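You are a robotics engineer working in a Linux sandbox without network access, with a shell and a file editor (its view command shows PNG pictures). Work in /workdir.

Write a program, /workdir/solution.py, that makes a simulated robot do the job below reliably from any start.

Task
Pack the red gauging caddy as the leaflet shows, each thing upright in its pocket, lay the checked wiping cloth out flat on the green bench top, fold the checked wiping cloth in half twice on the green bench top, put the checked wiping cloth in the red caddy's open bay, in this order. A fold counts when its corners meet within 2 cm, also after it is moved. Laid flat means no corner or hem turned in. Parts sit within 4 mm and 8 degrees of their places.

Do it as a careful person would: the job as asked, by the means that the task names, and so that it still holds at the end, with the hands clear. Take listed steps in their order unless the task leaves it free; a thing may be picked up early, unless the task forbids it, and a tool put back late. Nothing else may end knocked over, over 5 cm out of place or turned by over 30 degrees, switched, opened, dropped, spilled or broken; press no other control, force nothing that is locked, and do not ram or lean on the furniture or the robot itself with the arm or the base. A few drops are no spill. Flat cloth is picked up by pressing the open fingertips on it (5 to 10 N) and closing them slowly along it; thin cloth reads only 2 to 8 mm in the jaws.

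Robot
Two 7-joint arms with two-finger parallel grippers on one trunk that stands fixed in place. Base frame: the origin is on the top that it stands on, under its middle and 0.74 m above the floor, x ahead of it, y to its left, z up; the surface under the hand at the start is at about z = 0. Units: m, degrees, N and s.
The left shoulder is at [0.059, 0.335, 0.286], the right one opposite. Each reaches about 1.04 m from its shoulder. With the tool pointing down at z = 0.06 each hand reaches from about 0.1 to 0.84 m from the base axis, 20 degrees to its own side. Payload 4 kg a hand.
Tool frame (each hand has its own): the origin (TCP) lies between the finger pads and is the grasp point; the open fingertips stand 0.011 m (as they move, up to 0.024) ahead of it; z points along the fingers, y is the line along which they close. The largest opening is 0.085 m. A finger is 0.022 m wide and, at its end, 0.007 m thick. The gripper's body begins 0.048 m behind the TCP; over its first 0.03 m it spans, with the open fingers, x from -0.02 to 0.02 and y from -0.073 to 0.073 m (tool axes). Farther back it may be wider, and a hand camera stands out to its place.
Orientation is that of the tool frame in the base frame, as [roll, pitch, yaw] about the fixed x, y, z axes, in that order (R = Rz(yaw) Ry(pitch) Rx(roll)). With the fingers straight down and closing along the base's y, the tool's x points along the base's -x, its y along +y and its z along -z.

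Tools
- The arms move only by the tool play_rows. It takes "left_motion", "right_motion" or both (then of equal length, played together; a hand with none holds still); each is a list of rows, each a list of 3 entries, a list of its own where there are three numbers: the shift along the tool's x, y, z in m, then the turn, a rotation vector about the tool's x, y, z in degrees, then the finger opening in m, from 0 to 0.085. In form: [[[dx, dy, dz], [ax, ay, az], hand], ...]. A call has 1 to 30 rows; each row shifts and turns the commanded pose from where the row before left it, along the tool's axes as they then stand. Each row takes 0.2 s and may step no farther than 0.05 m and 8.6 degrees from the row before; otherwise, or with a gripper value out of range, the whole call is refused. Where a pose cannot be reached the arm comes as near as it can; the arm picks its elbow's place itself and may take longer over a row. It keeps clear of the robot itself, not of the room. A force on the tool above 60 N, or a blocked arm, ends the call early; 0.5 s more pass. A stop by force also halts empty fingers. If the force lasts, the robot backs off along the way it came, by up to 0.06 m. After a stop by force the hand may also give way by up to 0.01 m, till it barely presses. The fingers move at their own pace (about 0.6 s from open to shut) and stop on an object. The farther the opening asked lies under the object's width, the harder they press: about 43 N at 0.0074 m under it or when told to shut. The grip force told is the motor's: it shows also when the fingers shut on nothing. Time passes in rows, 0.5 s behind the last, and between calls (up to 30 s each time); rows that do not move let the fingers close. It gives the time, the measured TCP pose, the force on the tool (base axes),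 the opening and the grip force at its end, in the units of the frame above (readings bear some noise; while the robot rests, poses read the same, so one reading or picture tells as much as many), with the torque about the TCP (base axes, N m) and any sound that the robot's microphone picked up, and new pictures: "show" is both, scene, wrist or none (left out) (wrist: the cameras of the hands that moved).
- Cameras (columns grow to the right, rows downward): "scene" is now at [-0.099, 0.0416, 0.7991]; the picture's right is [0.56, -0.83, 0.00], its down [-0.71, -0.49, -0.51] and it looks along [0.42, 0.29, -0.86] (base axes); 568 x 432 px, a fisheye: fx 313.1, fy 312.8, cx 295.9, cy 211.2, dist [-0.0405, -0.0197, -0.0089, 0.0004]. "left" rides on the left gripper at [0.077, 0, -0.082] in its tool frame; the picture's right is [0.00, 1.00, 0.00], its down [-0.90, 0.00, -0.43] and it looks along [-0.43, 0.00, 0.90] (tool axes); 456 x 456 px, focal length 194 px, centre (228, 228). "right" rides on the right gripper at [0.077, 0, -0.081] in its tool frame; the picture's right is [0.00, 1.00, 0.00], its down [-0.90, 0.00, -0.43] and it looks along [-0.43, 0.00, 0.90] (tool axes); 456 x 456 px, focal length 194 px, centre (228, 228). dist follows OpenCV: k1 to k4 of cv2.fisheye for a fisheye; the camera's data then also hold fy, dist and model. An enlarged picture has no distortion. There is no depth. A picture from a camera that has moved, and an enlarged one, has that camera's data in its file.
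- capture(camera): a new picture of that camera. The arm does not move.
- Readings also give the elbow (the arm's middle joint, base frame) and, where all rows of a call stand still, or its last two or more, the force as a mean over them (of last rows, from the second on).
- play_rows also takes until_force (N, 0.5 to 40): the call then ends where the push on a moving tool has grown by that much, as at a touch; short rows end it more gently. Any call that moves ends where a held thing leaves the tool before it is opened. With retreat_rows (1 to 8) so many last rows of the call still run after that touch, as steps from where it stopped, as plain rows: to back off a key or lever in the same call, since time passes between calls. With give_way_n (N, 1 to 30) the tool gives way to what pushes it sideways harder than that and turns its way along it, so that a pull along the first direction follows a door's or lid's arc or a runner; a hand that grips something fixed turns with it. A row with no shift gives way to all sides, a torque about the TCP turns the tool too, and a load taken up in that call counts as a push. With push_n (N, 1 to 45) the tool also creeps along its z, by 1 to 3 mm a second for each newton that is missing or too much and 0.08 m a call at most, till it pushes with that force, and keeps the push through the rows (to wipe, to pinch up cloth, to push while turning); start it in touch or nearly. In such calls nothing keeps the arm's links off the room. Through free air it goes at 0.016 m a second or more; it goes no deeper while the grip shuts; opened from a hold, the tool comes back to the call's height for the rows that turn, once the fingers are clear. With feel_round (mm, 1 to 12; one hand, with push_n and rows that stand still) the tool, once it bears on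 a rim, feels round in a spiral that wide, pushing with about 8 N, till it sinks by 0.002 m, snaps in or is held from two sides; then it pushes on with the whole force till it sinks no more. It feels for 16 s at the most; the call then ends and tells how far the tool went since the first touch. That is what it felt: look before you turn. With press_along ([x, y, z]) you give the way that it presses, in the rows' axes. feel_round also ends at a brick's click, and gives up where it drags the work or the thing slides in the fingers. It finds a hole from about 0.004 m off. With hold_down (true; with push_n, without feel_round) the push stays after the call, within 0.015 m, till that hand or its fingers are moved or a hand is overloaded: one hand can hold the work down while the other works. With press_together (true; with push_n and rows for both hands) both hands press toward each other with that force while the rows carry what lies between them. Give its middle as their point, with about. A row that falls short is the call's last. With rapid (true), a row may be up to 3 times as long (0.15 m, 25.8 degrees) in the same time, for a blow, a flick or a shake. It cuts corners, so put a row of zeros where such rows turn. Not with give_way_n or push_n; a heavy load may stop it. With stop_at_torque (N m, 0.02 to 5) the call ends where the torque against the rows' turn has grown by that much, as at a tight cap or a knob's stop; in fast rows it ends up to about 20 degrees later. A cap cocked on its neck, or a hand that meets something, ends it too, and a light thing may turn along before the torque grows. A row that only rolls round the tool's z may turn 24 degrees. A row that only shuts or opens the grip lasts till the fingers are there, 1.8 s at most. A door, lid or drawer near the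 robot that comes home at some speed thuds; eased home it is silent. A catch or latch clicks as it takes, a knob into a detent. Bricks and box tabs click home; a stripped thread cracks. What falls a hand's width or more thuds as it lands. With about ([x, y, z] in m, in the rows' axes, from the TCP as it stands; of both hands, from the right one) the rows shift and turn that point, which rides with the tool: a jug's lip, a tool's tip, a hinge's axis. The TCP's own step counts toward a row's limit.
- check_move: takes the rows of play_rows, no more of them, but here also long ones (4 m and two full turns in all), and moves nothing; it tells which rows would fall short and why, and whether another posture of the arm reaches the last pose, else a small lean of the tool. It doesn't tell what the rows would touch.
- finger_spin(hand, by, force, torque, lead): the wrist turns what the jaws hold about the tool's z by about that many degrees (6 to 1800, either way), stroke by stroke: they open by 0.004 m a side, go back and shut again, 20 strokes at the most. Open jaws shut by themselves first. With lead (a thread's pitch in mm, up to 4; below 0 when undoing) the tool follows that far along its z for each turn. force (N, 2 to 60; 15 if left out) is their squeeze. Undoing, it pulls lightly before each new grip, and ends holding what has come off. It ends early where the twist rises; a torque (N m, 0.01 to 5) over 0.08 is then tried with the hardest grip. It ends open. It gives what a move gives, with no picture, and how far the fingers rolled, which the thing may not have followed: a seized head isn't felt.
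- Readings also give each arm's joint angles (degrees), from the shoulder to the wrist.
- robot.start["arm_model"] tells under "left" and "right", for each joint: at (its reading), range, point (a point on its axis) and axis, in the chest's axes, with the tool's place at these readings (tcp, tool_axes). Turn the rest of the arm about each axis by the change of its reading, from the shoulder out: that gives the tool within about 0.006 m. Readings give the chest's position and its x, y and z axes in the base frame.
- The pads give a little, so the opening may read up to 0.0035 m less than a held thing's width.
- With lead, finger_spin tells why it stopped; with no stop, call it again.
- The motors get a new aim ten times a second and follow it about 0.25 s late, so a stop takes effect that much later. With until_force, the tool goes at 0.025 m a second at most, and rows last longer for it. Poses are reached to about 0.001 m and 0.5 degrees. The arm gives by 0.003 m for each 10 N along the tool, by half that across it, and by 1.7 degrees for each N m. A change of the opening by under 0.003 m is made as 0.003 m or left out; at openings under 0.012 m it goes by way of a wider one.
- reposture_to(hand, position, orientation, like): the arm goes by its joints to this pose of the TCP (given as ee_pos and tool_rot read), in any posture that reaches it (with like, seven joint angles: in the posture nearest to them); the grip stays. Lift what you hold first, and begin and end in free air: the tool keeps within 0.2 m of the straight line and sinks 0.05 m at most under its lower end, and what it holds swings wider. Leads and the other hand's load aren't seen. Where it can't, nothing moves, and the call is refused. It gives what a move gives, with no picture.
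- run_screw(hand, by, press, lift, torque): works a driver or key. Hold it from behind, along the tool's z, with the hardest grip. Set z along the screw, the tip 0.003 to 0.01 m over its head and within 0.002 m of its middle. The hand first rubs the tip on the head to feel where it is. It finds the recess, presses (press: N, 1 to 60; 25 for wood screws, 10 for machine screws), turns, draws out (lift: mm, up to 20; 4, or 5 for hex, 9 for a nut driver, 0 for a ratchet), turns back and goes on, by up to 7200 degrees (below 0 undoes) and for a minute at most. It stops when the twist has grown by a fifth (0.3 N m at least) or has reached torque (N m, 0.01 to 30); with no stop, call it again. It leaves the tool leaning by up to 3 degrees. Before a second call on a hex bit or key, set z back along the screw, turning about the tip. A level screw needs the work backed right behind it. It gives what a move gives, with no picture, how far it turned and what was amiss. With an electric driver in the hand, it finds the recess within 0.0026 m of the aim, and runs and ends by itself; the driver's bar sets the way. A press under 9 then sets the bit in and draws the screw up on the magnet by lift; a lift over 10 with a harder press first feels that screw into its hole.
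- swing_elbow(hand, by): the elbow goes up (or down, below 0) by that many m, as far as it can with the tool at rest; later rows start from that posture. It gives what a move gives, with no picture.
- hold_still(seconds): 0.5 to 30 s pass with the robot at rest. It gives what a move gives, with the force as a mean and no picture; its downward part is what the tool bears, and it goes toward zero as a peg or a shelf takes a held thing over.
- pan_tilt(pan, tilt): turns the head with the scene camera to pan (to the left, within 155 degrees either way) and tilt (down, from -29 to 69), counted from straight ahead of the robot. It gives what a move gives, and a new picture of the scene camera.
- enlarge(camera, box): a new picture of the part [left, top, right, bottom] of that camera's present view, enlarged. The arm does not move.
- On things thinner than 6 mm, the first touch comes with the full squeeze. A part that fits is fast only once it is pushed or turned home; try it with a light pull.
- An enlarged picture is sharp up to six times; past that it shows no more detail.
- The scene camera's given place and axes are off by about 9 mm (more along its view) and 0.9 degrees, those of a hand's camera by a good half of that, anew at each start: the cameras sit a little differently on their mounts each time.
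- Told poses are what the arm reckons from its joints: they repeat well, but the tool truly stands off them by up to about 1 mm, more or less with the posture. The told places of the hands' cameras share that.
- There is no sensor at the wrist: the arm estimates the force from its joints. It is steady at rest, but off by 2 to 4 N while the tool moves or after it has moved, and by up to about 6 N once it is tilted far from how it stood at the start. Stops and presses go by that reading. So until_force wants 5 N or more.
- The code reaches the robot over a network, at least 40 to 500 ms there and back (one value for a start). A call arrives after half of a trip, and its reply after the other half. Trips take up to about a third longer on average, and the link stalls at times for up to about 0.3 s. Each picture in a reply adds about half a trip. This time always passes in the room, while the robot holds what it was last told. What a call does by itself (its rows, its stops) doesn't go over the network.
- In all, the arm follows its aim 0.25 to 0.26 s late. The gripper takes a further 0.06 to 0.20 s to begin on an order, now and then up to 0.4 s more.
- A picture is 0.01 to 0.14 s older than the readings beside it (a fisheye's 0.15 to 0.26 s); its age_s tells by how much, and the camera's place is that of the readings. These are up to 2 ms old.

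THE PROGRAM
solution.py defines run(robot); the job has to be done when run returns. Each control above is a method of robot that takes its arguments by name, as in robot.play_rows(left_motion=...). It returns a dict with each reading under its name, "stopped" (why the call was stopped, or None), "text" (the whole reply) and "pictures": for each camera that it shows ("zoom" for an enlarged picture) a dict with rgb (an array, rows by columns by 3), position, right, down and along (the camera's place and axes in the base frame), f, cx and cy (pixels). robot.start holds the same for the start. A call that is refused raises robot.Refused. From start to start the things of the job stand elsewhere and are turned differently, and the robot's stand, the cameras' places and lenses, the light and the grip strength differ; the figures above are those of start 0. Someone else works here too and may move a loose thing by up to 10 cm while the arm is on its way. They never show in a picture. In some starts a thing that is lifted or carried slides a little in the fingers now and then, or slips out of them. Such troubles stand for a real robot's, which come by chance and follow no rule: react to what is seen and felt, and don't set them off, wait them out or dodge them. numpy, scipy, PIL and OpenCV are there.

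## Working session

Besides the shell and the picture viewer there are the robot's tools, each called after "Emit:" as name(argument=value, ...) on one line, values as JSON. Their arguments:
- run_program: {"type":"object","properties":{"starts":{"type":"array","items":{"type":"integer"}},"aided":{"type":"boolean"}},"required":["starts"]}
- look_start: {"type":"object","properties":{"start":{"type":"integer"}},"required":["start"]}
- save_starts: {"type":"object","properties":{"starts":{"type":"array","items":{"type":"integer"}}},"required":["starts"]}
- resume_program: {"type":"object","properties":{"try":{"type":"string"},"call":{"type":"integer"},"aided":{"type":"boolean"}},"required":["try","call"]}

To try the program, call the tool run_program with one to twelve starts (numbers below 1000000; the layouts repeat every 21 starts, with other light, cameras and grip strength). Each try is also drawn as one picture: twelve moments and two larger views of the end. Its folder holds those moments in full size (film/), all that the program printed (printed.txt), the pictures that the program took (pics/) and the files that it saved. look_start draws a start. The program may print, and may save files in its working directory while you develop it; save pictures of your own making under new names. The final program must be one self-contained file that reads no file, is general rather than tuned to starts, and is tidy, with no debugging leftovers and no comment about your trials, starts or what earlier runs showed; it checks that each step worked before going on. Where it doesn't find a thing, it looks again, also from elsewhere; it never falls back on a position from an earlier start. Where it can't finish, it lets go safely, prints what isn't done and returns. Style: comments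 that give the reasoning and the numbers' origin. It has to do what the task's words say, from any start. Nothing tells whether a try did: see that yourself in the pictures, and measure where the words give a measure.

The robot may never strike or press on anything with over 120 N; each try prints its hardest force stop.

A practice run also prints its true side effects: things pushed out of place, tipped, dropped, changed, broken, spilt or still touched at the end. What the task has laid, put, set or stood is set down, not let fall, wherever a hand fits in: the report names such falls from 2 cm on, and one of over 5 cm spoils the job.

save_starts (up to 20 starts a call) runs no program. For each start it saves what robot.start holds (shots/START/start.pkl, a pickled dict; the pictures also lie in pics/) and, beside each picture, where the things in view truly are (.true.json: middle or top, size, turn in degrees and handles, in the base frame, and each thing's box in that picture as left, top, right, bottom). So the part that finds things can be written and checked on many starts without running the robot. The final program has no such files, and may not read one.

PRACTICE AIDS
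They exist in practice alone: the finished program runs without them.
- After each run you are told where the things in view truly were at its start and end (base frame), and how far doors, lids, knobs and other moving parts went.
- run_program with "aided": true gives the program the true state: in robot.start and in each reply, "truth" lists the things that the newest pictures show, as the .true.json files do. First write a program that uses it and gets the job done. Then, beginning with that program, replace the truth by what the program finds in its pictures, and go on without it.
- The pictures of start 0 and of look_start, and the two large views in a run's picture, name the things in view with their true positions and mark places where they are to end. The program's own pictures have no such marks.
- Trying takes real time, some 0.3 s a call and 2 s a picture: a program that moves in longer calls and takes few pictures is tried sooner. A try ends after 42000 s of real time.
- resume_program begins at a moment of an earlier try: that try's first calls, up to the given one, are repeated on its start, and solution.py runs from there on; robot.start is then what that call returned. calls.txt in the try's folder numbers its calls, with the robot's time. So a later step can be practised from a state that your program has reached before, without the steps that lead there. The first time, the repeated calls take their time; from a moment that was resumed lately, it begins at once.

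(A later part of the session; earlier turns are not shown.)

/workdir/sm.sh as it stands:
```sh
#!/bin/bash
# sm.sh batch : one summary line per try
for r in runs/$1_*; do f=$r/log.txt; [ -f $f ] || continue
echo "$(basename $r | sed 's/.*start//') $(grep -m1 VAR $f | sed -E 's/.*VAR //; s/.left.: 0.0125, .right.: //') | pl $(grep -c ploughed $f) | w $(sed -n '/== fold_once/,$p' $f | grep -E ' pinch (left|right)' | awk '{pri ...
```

Emit:
run_program(starts=[189,190,191,192,193,194,195,196,197,198,199,200], aided=true)

```text
start 189: the program ran to its end; ended at 614 s after 318 calls; force stops 0; side effects: none; picture: runs/060_start189/film.png
truly, at the start (base frame, m): dip bottle middle [0.298, 0.128, 0.048], turned -137.0 degrees; dip bottle middle [0.243, 0.079, 0.048], turned -117.0 degrees; dip tape middle [0.052, 0.214, 0.032], turned -108.0 degrees; water paste tub middle [0.218, -0.088, 0.026], turned 87.0 degrees; fuel paste tub middle [0.141, 0.153, 0.029], turned -145.0 degrees; dip weight middle [0.173, 0.233, 0.044], turned -79.0 degrees; safety torch middle [0.194, 0.035, 0.048], turned 150.0 degrees; cased thermometer middle [0.117, -0.018, 0.072], turned -135.0 degrees; checked wiping cloth middle [0.543, 0.629, 0.004], its own corners [[0.499, 0.669, 0.002], [0.331, 0.567, 0.014], [0.634, 0.62, 0.002], [0.751, 0.679, 0.001]], 69% lying open; green bench top top [0.403, 0.304, 0.0], turned -135.0 degrees; red caddy's open bay top [0.218, 0.425, 0.004], turned -135.0 degrees; leaflet middle [0.519, 0.106, 0.133], turned -142.0 degrees; gauging caddy middle [0.269, 0.375, 0.019], turned -135.0 degrees
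truly, at the end (base frame, m): dip bottle middle [0.411, 0.327, 0.056], turned -92.0 degrees; dip bottle middle [0.368, 0.284, 0.056], turned -72.0 degrees; dip tape middle [0.309, 0.232, 0.04], turned -135.0 degrees; water paste tub middle [0.36, 0.381, 0.034], turned 167.0 degrees; fuel paste tub middle [0.323, 0.346, 0.037], turned -23.0 degrees; dip weight middle [0.287, 0.316, 0.052], turned -20.0 degrees; safety torch middle [0.259, 0.284, 0.056], turned -120.0 degrees; cased thermometer middle [0.315, 0.283, 0.076], turned -58.0 degrees; checked wiping cloth middle [0.22, 0.426, 0.009], its own corners [[0.326, 0.428, 0.005], [0.319, 0.435, 0.011], [0.33, 0.429, 0.006], [0.328, 0.435, 0.005]], 26% lying open; green bench top top [0.403, 0.304, 0.0], turned -135.0 degrees; red caddy's open bay top [0.218, 0.425, 0.004], turned -135.0 degrees

start 190: the program ran to its end; ended at 513 s after 304 calls; force stops 0; side effects: none; picture: runs/060_start190/film.png
truly, at the start (base frame, m): dip bottle middle [0.311, 0.118, 0.048], turned -59.0 degrees; dip bottle middle [0.179, -0.044, 0.048], turned -111.0 degrees; dip tape middle [0.153, 0.183, 0.032], turned 154.0 degrees; water paste tub middle [0.243, 0.081, 0.026], turned 42.0 degrees; fuel paste tub middle [0.04, 0.237, 0.029], turned -153.0 degrees; dip weight middle [0.225, 0.148, 0.044], turned -175.0 degrees; safety torch middle [0.179, 0.099, 0.048], turned 155.0 degrees; cased thermometer middle [0.117, -0.018, 0.072], turned -135.0 degrees; checked wiping cloth middle [0.512, 0.63, 0.004], its own corners [[0.464, 0.663, 0.002], [0.312, 0.537, 0.014], [0.604, 0.635, 0.002], [0.711, 0.711, 0.001]], 69% lying open; green bench top top [0.403, 0.304, 0.0], turned -135.0 degrees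; red caddy's open bay top [0.218, 0.425, 0.004], turned -135.0 degrees; leaflet middle [0.533, 0.13, 0.133], turned -134.0 degrees; gauging caddy middle [0.269, 0.375, 0.019], turned -135.0 degrees
truly, at the end (base frame, m): dip bottle middle [0.412, 0.328, 0.056], turned -14.0 degrees; dip bottle middle [0.368, 0.285, 0.056], turned -35.0 degrees; dip tape middle [0.31, 0.233, 0.04], turned 45.0 degrees; water paste tub middle [0.361, 0.382, 0.034], turned 102.0 degrees; fuel paste tub middle [0.323, 0.345, 0.037], turned -20.0 degrees; dip weight middle [0.288, 0.317, 0.052], turned -130.0 degrees; safety torch middle [0.261, 0.285, 0.056], turned -115.0 degrees; cased thermometer middle [0.316, 0.284, 0.076], turned -57.0 degrees; checked wiping cloth middle [0.219, 0.427, 0.01], its own corners [[0.319, 0.428, 0.005], [0.318, 0.431, 0.013], [0.332, 0.428, 0.007], [0.328, 0.429, 0.006]], 27% lying open; green bench top top [0.403, 0.304, 0.0], turned -135.0 degrees; red caddy's open bay top [0.219, 0.425, 0.004], turned -135.0 degrees

start 191: the program ran to its end; ended at 654 s after 323 calls; force stops 0; side effects: none; picture: runs/060_start191/film.png
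truly, at the start (base frame, m): dip bottle middle [0.305, 0.135, 0.048], turned -130.0 degrees; dip bottle middle [0.101, 0.233, 0.048], turned -79.0 degrees; dip tape middle [0.121, 0.073, 0.032], turned 85.0 degrees; water paste tub middle [0.2, 0.139, 0.026], turned 61.0 degrees; fuel paste tub middle [0.194, 0.004, 0.029], turned -86.0 degrees; dip weight middle [0.23, 0.082, 0.044], turned 33.0 degrees; safety torch middle [0.261, -0.026, 0.048], turned 18.0 degrees; cased thermometer middle [0.117, -0.018, 0.072], turned -135.0 degrees; checked wiping cloth middle [0.519, 0.596, 0.004], its own corners [[0.47, 0.629, 0.002], [0.317, 0.506, 0.014], [0.61, 0.599, 0.002], [0.719, 0.673, 0.001]], 69% lying open; green bench top top [0.403, 0.304, 0.0], turned -135.0 degrees; red caddy's open bay top [0.218, 0.425, 0.004], turned -135.0 degrees; leaflet middle [0.489, 0.114, 0.133], turned -136.0 degrees; gauging caddy middle [0.269, 0.375, 0.019], turned -135.0 degrees
truly, at the end (base frame, m): dip bottle middle [0.412, 0.329, 0.056], turned -85.0 degrees; dip bottle middle [0.367, 0.284, 0.056], turned -94.0 degrees; dip tape middle [0.309, 0.232, 0.04], turned 45.0 degrees; water paste tub middle [0.361, 0.382, 0.034], turned 121.0 degrees; fuel paste tub middle [0.324, 0.346, 0.037], turned 34.0 degrees; dip weight middle [0.288, 0.317, 0.052], turned 123.0 degrees; safety torch middle [0.26, 0.284, 0.056], turned 39.0 degrees; cased thermometer middle [0.316, 0.283, 0.076], turned -150.0 degrees; checked wiping cloth middle [0.22, 0.424, 0.009], its own corners [[0.325, 0.422, 0.005], [0.32, 0.429, 0.016], [0.33, 0.426, 0.008], [0.329, 0.424, 0.007]], 27% lying open; green bench top top [0.403, 0.304, 0.0], turned -135.0 degrees; red caddy's open bay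 top [0.218, 0.425, 0.004], turned -135.0 degrees

start 192: the program ran to its end; ended at 746 s after 358 calls; force stops 0; side effects: none; picture: runs/060_start192/film.png
truly, at the start (base frame, m): dip bottle middle [0.304, -0.063, 0.048], turned -113.0 degrees; dip bottle middle [0.218, 0.13, 0.048], turned -125.0 degrees; dip tape middle [0.037, 0.139, 0.032], turned -177.0 degrees; water paste tub middle [0.141, 0.252, 0.026], turned 17.0 degrees; fuel paste tub middle [0.138, 0.121, 0.029], turned -154.0 degrees; dip weight middle [0.044, 0.22, 0.044], turned -148.0 degrees; safety torch middle [0.1, 0.076, 0.048], turned -163.0 degrees; cased thermometer middle [0.117, -0.018, 0.072], turned -135.0 degrees; checked wiping cloth middle [0.477, 0.625, 0.004], its own corners [[0.435, 0.665, 0.002], [0.263, 0.569, 0.014], [0.568, 0.613, 0.002], [0.687, 0.668, 0.001]], 69% lying open; green bench top top [0.403, 0.304, 0.0], turned -135.0 degrees; red caddy's open bay top [0.218, 0.425, 0.004], turned -135.0 degrees; leaflet middle [0.479, 0.175, 0.133], turned -135.0 degrees; gauging caddy middle [0.269, 0.375, 0.019], turned -135.0 degrees
truly, at the end (base frame, m): dip bottle middle [0.411, 0.327, 0.056], turned -56.0 degrees; dip bottle middle [0.368, 0.283, 0.056], turned -65.0 degrees; dip tape middle [0.31, 0.232, 0.04], turned -136.0 degrees; water paste tub middle [0.361, 0.382, 0.034], turned 122.0 degrees; fuel paste tub middle [0.325, 0.345, 0.037], turned -94.0 degrees; dip weight middle [0.288, 0.317, 0.052], turned 18.0 degrees; safety torch middle [0.26, 0.284, 0.056], turned 91.0 degrees; cased thermometer middle [0.316, 0.283, 0.076], turned -58.0 degrees; checked wiping cloth middle [0.225, 0.425, 0.009], its own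 corners [[0.33, 0.426, 0.005], [0.325, 0.428, 0.012], [0.334, 0.422, 0.006], [0.333, 0.431, 0.006]], 27% lying open; green bench top top [0.403, 0.304, 0.0], turned -135.0 degrees; red caddy's open bay top [0.218, 0.425, 0.004], turned -135.0 degrees

start 193: the program ran to its end; ended at 486 s after 277 calls; force stops 0; side effects: none; picture: runs/060_start193/film.png
truly, at the start (base frame, m): dip bottle middle [0.115, 0.092, 0.048], turned 76.0 degrees; dip bottle middle [0.188, 0.162, 0.048], turned 27.0 degrees; dip tape middle [-0.004, 0.152, 0.032], turned -93.0 degrees; water paste tub middle [0.192, -0.087, 0.026], turned 45.0 degrees; fuel paste tub middle [0.182, 0.045, 0.029], turned -81.0 degrees; dip weight middle [0.28, 0.075, 0.044], turned 96.0 degrees; safety torch middle [0.114, 0.245, 0.048], turned 115.0 degrees; cased thermometer middle [0.117, -0.018, 0.072], turned -135.0 degrees; checked wiping cloth middle [0.536, 0.587, 0.004], its own corners [[0.488, 0.621, 0.002], [0.333, 0.5, 0.014], [0.628, 0.589, 0.002], [0.737, 0.661, 0.001]], 70% lying open; green bench top top [0.403, 0.304, 0.0], turned -135.0 degrees; red caddy's open bay top [0.218, 0.425, 0.004], turned -135.0 degrees; leaflet middle [0.548, 0.133, 0.133], turned -139.0 degrees; gauging caddy middle [0.269, 0.375, 0.019], turned -135.0 degrees
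truly, at the end (base frame, m): dip bottle middle [0.412, 0.328, 0.056], turned 151.0 degrees; dip bottle middle [0.367, 0.284, 0.056], turned 102.0 degrees; dip tape middle [0.309, 0.232, 0.04], turned 45.0 degrees; water paste tub middle [0.361, 0.381, 0.034], turned 120.0 degrees; fuel paste tub middle [0.324, 0.346, 0.037], turned 54.0 degrees; dip weight middle [0.288, 0.317, 0.052], turned 171.0 degrees; safety torch middle [0.261, 0.284, 0.056], turned -169.0 degrees; cased thermometer middle [0.316, 0.284, 0.076], turned -60.0 degrees; checked wiping cloth middle [0.415, 0.623, 0.003], its own corners [[0.365, 0.786, 0.001], [0.566, 0.54, 0.001], [0.585, 0.577, 0.008], [0.356, 0.781, 0.023]], 54% lying open; red caddy's open bay top [0.218, 0.425, 0.004], turned -135.0 degrees

start 194: the program ran to its end; ended at 503 s after 300 calls; force stops 0; side effects: none; picture: runs/060_start194/film.png
truly, at the start (base frame, m): dip bottle middle [0.047, 0.226, 0.048], turned 64.0 degrees; dip bottle middle [0.147, 0.234, 0.048], turned -48.0 degrees; dip tape middle [0.094, 0.08, 0.032], turned 100.0 degrees; water paste tub middle [0.1, 0.177, 0.026], turned -28.0 degrees; fuel paste tub middle [0.273, 0.131, 0.029], turned 75.0 degrees; dip weight middle [0.194, 0.18, 0.044], turned -113.0 degrees; safety torch middle [0.227, 0.012, 0.048], turned -49.0 degrees; cased thermometer middle [0.117, -0.018, 0.072], turned -135.0 degrees; checked wiping cloth middle [0.508, 0.621, 0.004], its own corners [[0.455, 0.645, 0.002], [0.327, 0.494, 0.014], [0.597, 0.643, 0.002], [0.69, 0.735, 0.001]], 69% lying open; green bench top top [0.403, 0.304, 0.0], turned -135.0 degrees; red caddy's open bay top [0.218, 0.425, 0.004], turned -135.0 degrees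; leaflet middle [0.581, 0.189, 0.133], turned -135.0 degrees; gauging caddy middle [0.269, 0.375, 0.019], turned -135.0 degrees
truly, at the end (base frame, m): dip bottle middle [0.368, 0.285, 0.056], turned 34.0 degrees; dip bottle middle [0.411, 0.327, 0.056], turned -1.0 degrees; dip tape middle [0.31, 0.231, 0.04], turned 45.0 degrees; water paste tub middle [0.361, 0.382, 0.034], turned 128.0 degrees; fuel paste tub middle [0.325, 0.345, 0.037], turned 180.0 degrees; dip weight middle [0.288, 0.316, 0.052], turned -59.0 degrees; safety torch middle [0.26, 0.284, 0.056], turned 41.0 degrees; cased thermometer middle [0.316, 0.284, 0.076], turned -60.0 degrees; checked wiping cloth middle [0.213, 0.446, 0.014], its own corners [[0.234, 0.547, 0.018], [0.316, 0.429, 0.011], [0.329, 0.424, 0.005], [0.326, 0.438, 0.005]], 25% lying open; green bench top top [0.403, 0.304, 0.0], turned -135.0 degrees; red caddy's open bay top [0.218, 0.425, 0.004], turned -135.0 degrees

start 195: the program ran to its end; ended at 517 s after 302 calls; force stops 0; side effects: none; picture: runs/060_start195/film.png
truly, at the start (base frame, m): dip bottle middle [0.204, 0.124, 0.048], turned 69.0 degrees; dip bottle middle [0.159, 0.046, 0.048], turned 145.0 degrees; dip tape middle [0.285, 0.028, 0.032], turned -54.0 degrees; water paste tub middle [0.351, -0.095, 0.026], turned 108.0 degrees; fuel paste tub middle [0.225, 0.205, 0.029], turned 98.0 degrees; dip weight middle [0.274, 0.163, 0.044], turned 10.0 degrees; safety torch middle [0.1, 0.141, 0.048], turned 146.0 degrees; cased thermometer middle [0.117, -0.018, 0.072], turned -135.0 degrees; checked wiping cloth middle [0.489, 0.629, 0.004], its own corners [[0.451, 0.673, 0.002], [0.271, 0.594, 0.014], [0.578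, 0.61, 0.002], [0.702, 0.651, 0.001]], 69% lying open; green bench top top [0.403, 0.304, 0.0], turned -135.0 degrees; red caddy's open bay top [0.218, 0.425, 0.004], turned -135.0 degrees; leaflet middle [0.533, 0.155, 0.133], turned -134.0 degrees; gauging caddy middle [0.269, 0.375, 0.019], turned -135.0 degrees
truly, at the end (base frame, m): dip bottle middle [0.368, 0.285, 0.056], turned 114.0 degrees; dip bottle middle [0.412, 0.328, 0.056], turned -145.0 degrees; dip tape middle [0.309, 0.232, 0.04], turned 45.0 degrees; water paste tub middle [0.361, 0.382, 0.034], turned 168.0 degrees; fuel paste tub middle [0.324, 0.346, 0.037], turned -159.0 degrees; dip weight middle [0.287, 0.317, 0.052], turned 54.0 degrees; safety torch middle [0.261, 0.285, 0.056], turned -109.0 degrees; cased thermometer middle [0.316, 0.284, 0.076], turned -60.0 degrees; checked wiping cloth middle [0.222, 0.426, 0.009], its own corners [[0.326, 0.424, 0.005], [0.323, 0.433, 0.011], [0.333, 0.425, 0.006], [0.328, 0.43, 0.005]], 27% lying open; green bench top top [0.403, 0.304, 0.0], turned -135.0 degrees; red caddy's open bay top [0.218, 0.425, 0.004], turned -135.0 degrees

start 196: the program ran to its end; ended at 534 s after 316 calls; force stops 0; side effects: none; picture: runs/060_start196/film.png
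truly, at the start (base frame, m): dip bottle middle [0.259, -0.035, 0.048], turned -109.0 degrees; dip bottle middle [0.255, 0.146, 0.048], turned -64.0 degrees; dip tape middle [0.148, 0.112, 0.032], turned 62.0 degrees; water paste tub middle [0.146, 0.254, 0.026], turned 67.0 degrees; fuel paste tub middle [0.168, -0.101, 0.029], turned 146.0 degrees; dip weight middle [0.194, 0.207, 0.044], turned -14.0 degrees; safety torch middle [0.089, 0.192, 0.048], turned 79.0 degrees; cased thermometer middle [0.117, -0.018, 0.072], turned -135.0 degrees; checked wiping cloth middle [0.55, 0.611, 0.004], its own corners [[0.509, 0.653, 0.002], [0.335, 0.559, 0.014], [0.64, 0.598, 0.002], [0.76, 0.651, 0.001]], 70% lying open; green bench top top [0.403, 0.304, 0.0], turned -135.0 degrees; red caddy's open bay top [0.218, 0.425, 0.004], turned -135.0 degrees; leaflet middle [0.484, 0.115, 0.133], turned -130.0 degrees; gauging caddy middle [0.269, 0.375, 0.019], turned -135.0 degrees
truly, at the end (base frame, m): dip bottle middle [0.366, 0.282, 0.056], turned -64.0 degrees; dip bottle middle [0.411, 0.326, 0.056], turned -16.0 degrees; dip tape middle [0.308, 0.23, 0.04], turned 45.0 degrees; water paste tub middle [0.36, 0.379, 0.034], turned 157.0 degrees; fuel paste tub middle [0.323, 0.343, 0.037], turned -66.0 degrees; dip weight middle [0.286, 0.315, 0.052], turned 31.0 degrees; safety torch middle [0.259, 0.283, 0.056], turned -176.0 degrees; cased thermometer middle [0.315, 0.282, 0.076], turned -60.0 degrees; checked wiping cloth middle [0.223, 0.426, 0.011], its own corners [[0.326, 0.422, 0.005], [0.319, 0.417, 0.011], [0.333, 0.415, 0.007], [0.333, 0.421, 0.007]], 26% lying open; green bench top top [0.403, 0.304, 0.0], turned -135.0 degrees; red caddy's open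 bay top [0.218, 0.424, 0.004], turned -135.0 degrees

start 197: the program ran to its end; ended at 586 s after 305 calls; force stops 0; side effects: none; picture: runs/060_start197/film.png
truly, at the start (base frame, m): dip bottle middle [0.221, -0.088, 0.048], turned 107.0 degrees; dip bottle middle [0.236, 0.177, 0.048], turned -45.0 degrees; dip tape middle [0.093, 0.098, 0.032], turned -76.0 degrees; water paste tub middle [0.053, 0.197, 0.026], turned 164.0 degrees; fuel paste tub middle [0.167, 0.083, 0.029], turned 156.0 degrees; dip weight middle [0.187, 0.143, 0.044], turned -135.0 degrees; safety torch middle [0.299, 0.118, 0.048], turned 141.0 degrees; cased thermometer middle [0.117, -0.018, 0.072], turned -135.0 degrees; checked wiping cloth middle [0.547, 0.611, 0.004], its own corners [[0.497, 0.641, 0.002], [0.351, 0.508, 0.014], [0.639, 0.62, 0.002], [0.742, 0.7, 0.001]], 70% lying open; green bench top top [0.403, 0.304, 0.0], turned -135.0 degrees; red caddy's open bay top [0.218, 0.425, 0.004], turned -135.0 degrees; leaflet middle [0.462, 0.079, 0.133], turned -138.0 degrees; gauging caddy middle [0.269, 0.375, 0.019], turned -135.0 degrees
truly, at the end (base frame, m): dip bottle middle [0.411, 0.327, 0.056], turned -177.0 degrees; dip bottle middle [0.367, 0.284, 0.056], turned -1.0 degrees; dip tape middle [0.31, 0.232, 0.04], turned -134.0 degrees; water paste tub middle [0.361, 0.381, 0.034], turned -46.0 degrees; fuel paste tub middle [0.324, 0.346, 0.037], turned -69.0 degrees; dip weight middle [0.287, 0.316, 0.052], turned -75.0 degrees; safety torch middle [0.261, 0.284, 0.056], turned 171.0 degrees; cased thermometer middle [0.316, 0.283, 0.076], turned -60.0 degrees; checked wiping cloth middle [0.218, 0.422, 0.009], its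 own corners [[0.324, 0.42, 0.005], [0.318, 0.435, 0.01], [0.33, 0.426, 0.006], [0.324, 0.43, 0.005]], 26% lying open; green bench top top [0.403, 0.304, 0.0], turned -135.0 degrees; red caddy's open bay top [0.218, 0.425, 0.004], turned -135.0 degrees

start 198: the program ran to its end; ended at 494 s after 309 calls; force stops 0; side effects: none; picture: runs/060_start198/film.png
truly, at the start (base frame, m): dip bottle middle [0.007, 0.202, 0.048], turned -155.0 degrees; dip bottle middle [0.208, -0.056, 0.048], turned -107.0 degrees; dip tape middle [0.125, 0.231, 0.032], turned -72.0 degrees; water paste tub middle [0.319, 0.081, 0.026], turned 177.0 degrees; fuel paste tub middle [0.17, 0.057, 0.029], turned 134.0 degrees; dip weight middle [0.199, 0.149, 0.044], turned -12.0 degrees; safety torch middle [0.236, 0.208, 0.048], turned -141.0 degrees; cased thermometer middle [0.117, -0.018, 0.072], turned -135.0 degrees; checked wiping cloth middle [0.549, 0.588, 0.004], its own corners [[0.504, 0.626, 0.002], [0.34, 0.516, 0.014], [0.641, 0.584, 0.002], [0.755, 0.648, 0.001]], 69% lying open; green bench top top [0.403, 0.304, 0.0], turned -135.0 degrees; leaflet middle [0.598, 0.18, 0.133], turned -131.0 degrees; gauging caddy middle [0.269, 0.375, 0.019], turned -135.0 degrees
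truly, at the end (base frame, m): dip bottle middle [0.368, 0.284, 0.056], turned -91.0 degrees; dip bottle middle [0.412, 0.329, 0.056], turned -32.0 degrees; dip tape middle [0.31, 0.233, 0.04], turned -135.0 degrees; water paste tub middle [0.361, 0.382, 0.034], turned -137.0 degrees; fuel paste tub middle [0.324, 0.346, 0.037], turned -92.0 degrees; dip weight middle [0.287, 0.317, 0.052], turned 63.0 degrees; safety torch middle [0.261, 0.285, 0.056], turned -81.0 degrees; cased thermometer middle [0.316, 0.283, 0.076], turned -60.0 degrees; checked wiping cloth middle [0.222, 0.426, 0.01], its own corners [[0.327, 0.423, 0.005], [0.323, 0.432, 0.012], [0.333, 0.425, 0.013], [0.329, 0.427, 0.007]], 27% lying open; green bench top top [0.403, 0.304, 0.0], turned -135.0 degrees; red caddy's open bay top [0.218, 0.425, 0.004], turned -135.0 degrees

start 199: the program ran to its end; ended at 470 s after 304 calls; force stops 0; side effects: none; picture: runs/060_start199/film.png
truly, at the start (base frame, m): dip bottle middle [0.269, 0.095, 0.048], turned -19.0 degrees; dip bottle middle [0.373, 0.004, 0.048], turned 37.0 degrees; dip tape middle [0.277, -0.058, 0.032], turned -68.0 degrees; water paste tub middle [0.203, -0.002, 0.026], turned -106.0 degrees; fuel paste tub middle [-0.005, 0.275, 0.029], turned -99.0 degrees; dip weight middle [0.139, 0.119, 0.044], turned -71.0 degrees; safety torch middle [0.228, 0.156, 0.048], turned -2.0 degrees; cased thermometer middle [0.117, -0.018, 0.072], turned -135.0 degrees; checked wiping cloth middle [0.543, 0.649, 0.004], its own corners [[0.5, 0.689, 0.002], [0.331, 0.588, 0.014], [0.634, 0.639, 0.002], [0.752, 0.697, 0.001]], 69% lying open; green bench top top [0.403, 0.304, 0.0], turned -135.0 degrees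; red caddy's open bay top [0.218, 0.425, 0.004], turned -135.0 degrees; leaflet middle [0.549, 0.217, 0.133], turned -139.0 degrees; gauging caddy middle [0.269, 0.375, 0.019], turned -135.0 degrees
truly, at the end (base frame, m): dip bottle middle [0.412, 0.328, 0.056], turned 27.0 degrees; dip bottle middle [0.367, 0.285, 0.056], turned 67.0 degrees; dip tape middle [0.31, 0.231, 0.04], turned 45.0 degrees; water paste tub middle [0.361, 0.382, 0.034], turned -32.0 degrees; fuel paste tub middle [0.324, 0.345, 0.037], turned 111.0 degrees; dip weight middle [0.287, 0.316, 0.052], turned 4.0 degrees; safety torch middle [0.26, 0.284, 0.056], turned 73.0 degrees; cased thermometer middle [0.316, 0.283, 0.076], turned -60.0 degrees; checked wiping cloth middle [0.219, 0.425, 0.009], its own corners [[0.322, 0.424, 0.005], [0.319, 0.431, 0.011], [0.333, 0.426, 0.008], [0.329, 0.429, 0.006]], 27% lying open; green bench top top [0.403, 0.304, 0.0], turned -135.0 degrees; red caddy's open bay top [0.218, 0.425, 0.004], turned -135.0 degrees

start 200: the program ran to its end; ended at 573 s after 309 calls; force stops 0; side effects: none; picture: runs/060_start200/film.png
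truly, at the start (base frame, m): dip bottle middle [0.293, 0.136, 0.048], turned 113.0 degrees; dip bottle middle [0.033, 0.1, 0.048], turned -54.0 degrees; dip tape middle [0.269, 0.01, 0.032], turned 86.0 degrees; water paste tub middle [0.119, 0.221, 0.026], turned -74.0 degrees; fuel paste tub middle [0.194, 0.11, 0.029], turned 120.0 degrees; dip weight middle [0.218, 0.171, 0.044], turned 165.0 degrees; safety torch middle [0.227, -0.073, 0.048], turned 21.0 degrees; cased thermometer middle [0.117, -0.018, 0.072], turned -135.0 degrees; checked wiping cloth middle [0.553, 0.616, 0.004], its own corners [[0.51, 0.656, 0.002], [0.341, 0.554, 0.014], [0.644, 0.607, 0.002], [0.761, 0.666, 0.001]], 69% lying open; green bench top top [0.403, 0.304, 0.0], turned -135.0 degrees; red caddy's open bay top [0.218, 0.425, 0.004], turned -135.0 degrees; leaflet middle [0.563, 0.16, 0.133], turned -132.0 degrees; gauging caddy middle [0.269, 0.375, 0.019], turned -135.0 degrees
truly, at the end (base frame, m): dip bottle middle [0.412, 0.328, 0.056], turned 158.0 degrees; dip bottle middle [0.367, 0.285, 0.056], turned 36.0 degrees; dip tape middle [0.309, 0.232, 0.04], turned 45.0 degrees; water paste tub middle [0.361, 0.383, 0.034], turned 61.0 degrees; fuel paste tub middle [0.324, 0.346, 0.037], turned -109.0 degrees; dip weight middle [0.288, 0.317, 0.052], turned -134.0 degrees; safety torch middle [0.26, 0.285, 0.056], turned 112.0 degrees; cased thermometer middle [0.316, 0.284, 0.076], turned -60.0 degrees; checked wiping cloth middle [0.22, 0.426, 0.009], its own corners [[0.323, 0.425, 0.005], [0.32, 0.429, 0.011], [0.333, 0.426, 0.007], [0.329, 0.431, 0.006]], 26% lying open; green bench top top [0.403, 0.304, 0.0], turned -135.0 degrees; red caddy's open bay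 top [0.218, 0.425, 0.004], turned -135.0 degrees
```

```bash
cd /workdir; ./sm.sh 060; for s in 193 194; do echo "--- $s"; sed -n '/== fold_once/,$p' runs/060_start$s/log.txt | cut -c1-175; done
```

```text
189  | pl 0 | w l4.2 r2.7 | M1 -2,-9 1,-3 | 11 12 13 | stowed True 
190  | pl 0 | w l3.7 r2.2 | M1 -6,-7 -1,-9 | 16 17 16 | stowed True 
191  | pl 0 | w l2.3 r2.3 | M1 -4,-5 -2,-6 | 9 10 14 | stowed True 
192  | pl 0 | w l4.3 r5.2 | M1 -1,-7 1,-2 | 14 14 12 | stowed True 
193  | pl 0 | w l2.4 r2.4 | M1 12,-39 -11,11 | | GIVEUP the cloth's fold is not neat 
194  | pl 0 | w l2.4 r2.4 | M1 -6,-9 -2,-10 | 20 20 | stowed True 
195  | pl 0 | w l4.0 r2.9 | M1 -1,-8 2,-1 | 12 12 14 | stowed True 
196  | pl 0 | w l2.3 r2.3 | M1 -9,-7 -4,-6 | 16 16 15 | stowed True 
197  | pl 0 | w l2.4 r2.8 | M1 -2,-12 -1,0 | 12 12 17 | stowed True 
198  | pl 0 | w l4.0 r2.2 | M1 -4,-6 3,-3 | 10 14 12 | stowed True 
199  | pl 0 | w l2.3 r2.3 | M1 -5,-8 1,-3 | 13 13 15 | stowed True 
200  | pl 0 | w l4.2 r4.9 | M1 -7,-8 -1,-6 | 14 13 14 | stowed True 
--- 193
369.5 == fold_once
369.5   sheet 766,85,0 yaw 14.0 true in sheet 155,160 -159,159 -152,-160 161,-148
369.5   fills True 4.7,0.5,0.6,9.6 beyond 1.9
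375.4    #228 left  467.3,669.6,12.3 w 85.3 F [1.7 0.  1.3] stopped in row 1 (left hand): the force on the tool changed by as much
378.2   slide 804,144,0 [('821,170,0', 0)]
380.7 see #233 area 0.97 mid 778,108,0 edge 289.1 byaw 45.0 edge err 0.1
380.7   CL seen  892,303,1 590,225,1 670,-81,10 972,2,1 open 0.99 top 0.011
380.7   sheet 781,108,0 yaw 13.4 true in sheet 153,165 -159,158 -152,-158 161,-147
380.7   fills True 0.3,0.2,1.1,10.8 beyond 1.1
389.5    #239 left  541.7,748.2,25.4 w 37.5 F [1.6 0.9 1.6] stopped in row 1 (left hand): the force on the tool changed by as much
398.1   pinch left 918,147,0 w 2.4
398.1   CL pinched left #242 tip 920,147,4  911,287,1 603,231,1 692,-75,10 981,52,2 open 0.91 top 0.027
398.1   hem left sides [1 1] pinch - true middle -14.6,-2.5 hem len 312 [-33.  52.   9.  85.  -2.  27. -19.]
409.9    #248 right  398.7,506.2,26.0 w 38.1 F [-2.3 -0.4  0.7] stopped in row 1 (right hand): the force on the tool changed by as muc
421.7   pinch right 654,79,0 w 2.4
421.7   CL pinched right #251 tip 656,80,8  902,284,1 596,207,1 670,-61,8 974,38,2 open 0.87 top 0.026
421.7   hem right sides [1 1] pinch - true middle 6.7,-1.1 hem len 319 [ 75.  78.  19.  33. -12.  31. -11.]
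426.2   CL both PAIRS 2-1 -1,-22 3-0 -23,-11 len 294 943,-2,17 646,-74,28 650,-95,11 923,-19,22 open 0.16 top 0.173
426.2    SHORT2 right -0.3,0.5,-5.2 [ 64.  58.  12.  53. -12.  27.   2.] None
432.6   CL both PAIRS 2-1 12,-42 3-0 -18,6 len 299 934,28,1 622,-5,1 641,-44,9 916,30,11 open 0.49 top 0.039
432.6    NEAR right caddy 9
434.2   CL both PAIRS 2-1 12,-41 3-0 -17,5 len 299 934,28,1 622,-8,1 641,-46,8 916,30,8 open 0.53 top 0.036
437.3   CL both PAIRS 2-1 12,-41 3-0 -17,5 len 299 934,28,1 622,-8,1 641,-46,8 916,30,8 open 0.53 top 0.036
440.9   CL both PAIRS 2-1 12,-39 3-0 -11,11 len 304 939,44,1 626,-8,1 648,-44,7 926,52,5 open 0.54 top 0.029
450.2 see #260 area 0.53 mid 768,77,0 edge 289.2 byaw 45.0 edge err 0.2
450.2   CL seen PAIRS 2-1 12,-39 3-0 -11,11 len 304 939,44,1 626,-8,1 648,-44,7 926,52,5 open 0.54 top 0.029
450.2 == fold_again
450.2   rect 773,75,0 yaw 14.4 true in rect 153,-72 -162,-45 -151,-84 142,-61
450.2   wavy True
457.5    #263 left  582.5,652.0,25.3 w 39.7 F [ 1.1 -1.2  2.7] stopped in row 1 (left hand): the force on the tool changed by as much
466.1 see #268 area 0.53 mid 779,76,0 edge 289.1 byaw 45.0 edge err 0.1
466.1   CL seen PAIRS 2-1 12,-39 3-0 2,10 len 315 952,49,1 638,-13,1 660,-47,7 952,59,23 open 0.55 top 0.023
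466.1   rect 784,76,0 yaw 16.4 true in rect 154,-73 -165,-44 -154,-83 157,-63
466.1   wavy False
466.1   rect 784,76,0 yaw 16.4 true in rect 154,-73 -165,-44 -154,-83 157,-63
466.1   fills True 0.6,0.4,1.7,10.5 beyond 11.7
473.1    #271 left  500.3,608.2,12.8 w 85.3 F [ 1.3 -1.1  1.9] stopped in row 1 (left hand): the force on the tool changed by as much
479.5   slide 784,76,0 [('760,99,0', 74), ('735,149,0', 74)]
481.9 see #276 area 0.51 mid 736,135,0 edge 289.2 byaw 45.0 edge err 0.2
481.9   CL seen PAIRS 2-1 14,-39 3-0 3,10 len 311 814,298,1 782,-18,1 822,-6,8 804,301,23 open 0.54 top 0.023
481.9   rect 738,147,0 yaw 90.0 true in rect 150,-76 -166,-44 -153,-84 153,-66
481.9   fills False 0.5,0.3,2.4,1.0 beyond 13.0
481.9 GIVEUP the cloth's fold is not neat
485.4 TODO ['fold the cloth twice', 'put the cloth in the bay'] real 2240.828370332718
--- 194
339.5 == fold_once
339.5   sheet 761,81,0 yaw 9.2 true in sheet 154,161 -160,161 -152,-158 162,-146
339.5   fills True 3.4,0.2,0.5,10.6 beyond 2.1
345.0    #229 left  494.9,664.0,12.2 w 85.2 F [-1.5  0.9  1.6] stopped in row 1 (left hand): the force on the tool changed by as much
347.3   slide 819,120,0 [('844,136,0', 0)]
350.0 see #234 area 0.97 mid 784,97,0 edge 288.3 byaw 45.0 edge err -0.7
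350.0   CL seen  913,281,4 604,229,1 660,-81,10 967,-25,1 open 1.0 top 0.012
350.0   sheet 783,99,0 yaw 10.0 true in sheet 159,157 -154,160 -153,-156 159,-154
350.0   fills True 1.8,5.6,0.5,3.7 beyond 0.8
357.7    #240 left  565.9,737.6,25.5 w 37.7 F [-1.7 -1.6  3.6] stopped in row 1 (left hand): the force on the tool changed by as much
360.4   pinch left 928,123,0 w 2.4
360.4   CL pinched left #243 tip 929,124,5  929,264,4 617,233,1 679,-78,10 979,18,2 open 0.91 top 0.023
360.4   hem left sides [1 1] pinch - true middle -13.1,-2.3 hem len 311 [-29.  53.  13.  82.  -8.  29. -13.]
371.6    #249 right  398.5,505.3,25.7 w 38.9 F [-0.8 -0.1  2. ] stopped in row 1 (right hand): the force on the tool changed by as muc
378.5   pinch right 654,78,0 w 2.4
378.5   CL pinched right #252 tip 656,78,8  926,264,4 613,216,1 664,-63,8 974,8,1 open 0.88 top 0.023
378.5   hem right sides [1 1] pinch - true middle 6.4,-1.0 hem len 317 [ 76.  79.  20.  31.  -9.  33. -18.]
382.4   CL both PAIRS 2-1 -1,-36 3-0 -14,-17 len 303 952,-2,18 651,-74,7 660,-110,10 943,-23,21 open 0.14 top 0.172
382.4    SHORT2 right -0.8,0.2,-6.7 [64. 58. 10. 53. -8. 26. -0.] None
388.4   CL both PAIRS 2-1 -3,-15 3-0 -10,-12 len 313 949,31,1 638,-30,1 638,-45,10 941,18,2 open 0.5 top 0.033
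388.4    NEAR right caddy 9
389.8   CL both PAIRS 2-1 -3,-15 3-0 -7,-16 len 315 949,31,1 638,-30,1 638,-45,9 945,14,2 open 0.53 top 0.017
396.4   CL both PAIRS 2-1 -3,-15 3-0 -7,-16 len 315 949,31,1 638,-30,1 638,-45,9 945,14,2 open 0.53 top 0.017
400.6   CL both PAIRS 2-1 -6,-9 3-0 -2,-10 len 318 949,31,1 639,-30,1 635,-40,10 949,21,3 open 0.53 top 0.016
409.6 see #261 area 0.52 mid 777,64,0 edge 288.3 byaw 45.0 edge err -0.7
409.6   CL seen PAIRS 2-1 -6,-9 3-0 -2,-10 len 318 949,31,1 639,-30,1 635,-40,10 949,21,3 open 0.53 top 0.016
409.6 == fold_again
409.6   rect 777,63,0 yaw 9.2 true in rect 165,-59 -151,-69 -157,-79 163,-69
409.6   wavy False
409.6   rect 777,63,0 yaw 9.2 true in rect 165,-59 -151,-69 -157,-79 163,-69
409.6   fills True 2.0,0.5,1.2,10.5 beyond 7.5
415.8    #264 left  504.5,593.9,13.3 w 85.2 F [-1.7 -0.7  0.9] stopped in row 1 (left hand): the force on the tool changed by as much
422.1   slide 777,63,0 [('761,98,0', 81), ('736,148,0', 81)]
424.4 see #269 area 0.49 mid 736,136,0 edge 288.3 byaw 45.0 edge err -0.7
424.4   CL seen PAIRS 2-1 -4,-8 3-0 0,-9 len 313 800,308,-7 808,-2,1 817,-6,10 810,309,3 open 0.52 top 0.016
424.4   rect 736,147,0 yaw 89.8 true in rect 162,-64 -149,-73 -153,-81 162,-73
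424.4   fills True 0.5,0.2,1.6,1.7 beyond 5.9
434.3   overhang 764,289,2 w 2.4 True F [-1.1  2.9  3.9] tip 765,289,3
434.3   CL gripped PAIRS 2-1 -4,-8 3-0 -2,-11 len 314 799,311,3 808,-2,1 817,-6,10 810,309,7 open 0.52 top 0.016
449.6 see #279 area 0.27 mid 736,68,0 edge 288.3 byaw 45.0 edge err -0.7
449.6   CL seen SPREAD 20 (01 15 02 20 03 9 12 11 13 14 23 14) 798,-12,8 809,-4,1 817,-11,4 805,-17,4 open 0.27 top 0.035
449.6 == stow
449.6   rect 736,67,0 yaw 90.8 true in rect -80,-62 -72,-72 -79,-81 -85,-68
449.6   fills True 2.7,2.4,2.8,10.7 beyond 8.8
454.7    #282 left  474.0,567.5,15.1 w 85.2 F [-2.6 -1.4  2.3] stopped in row 1 (left hand): the force on the tool changed by as much
461.3   slide 736,67,0 [('711,180,0', 87), ('711,230,0', 87)]
464.3 see #287 area 0.22 mid 708,217,0 edge 288.3 byaw 45.0 edge err -0.7
464.3   CL seen SPREAD 20 (01 15 02 20 03 10 12 11 13 14 23 14) 792,287,9 786,298,1 793,307,4 798,293,5 open 0.27 top 0.034
464.3   rect 708,231,0 yaw 177.2 true in rect -81,-60 -75,-71 -82,-80 -87,-67
464.3   fills True 1.3,1.4,0.4,0.3 beyond 3.1
474.0   overhang 729,289,4 w 3.6 True F [-0.4  2.3 -1.3] tip 729,290,5
474.0   CL gripped SPREAD 20 (01 15 02 20 03 11 12 11 13 14 23 14) 792,287,10 786,298,1 793,306,4 798,293,4 open 0.27 top 0.034
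494.4 stowed True
494.4   CL END  552,221,18 527,80,11 532,67,5 540,79,5 open 0.25 top 0.047
503.0    untwist left [-99.  42. -86.  71.  43. 102. -35.] > [-61.  19.  -0.  73.   0.  88.   1.] True
503.0 TODO [] real 2505.311250448227
```

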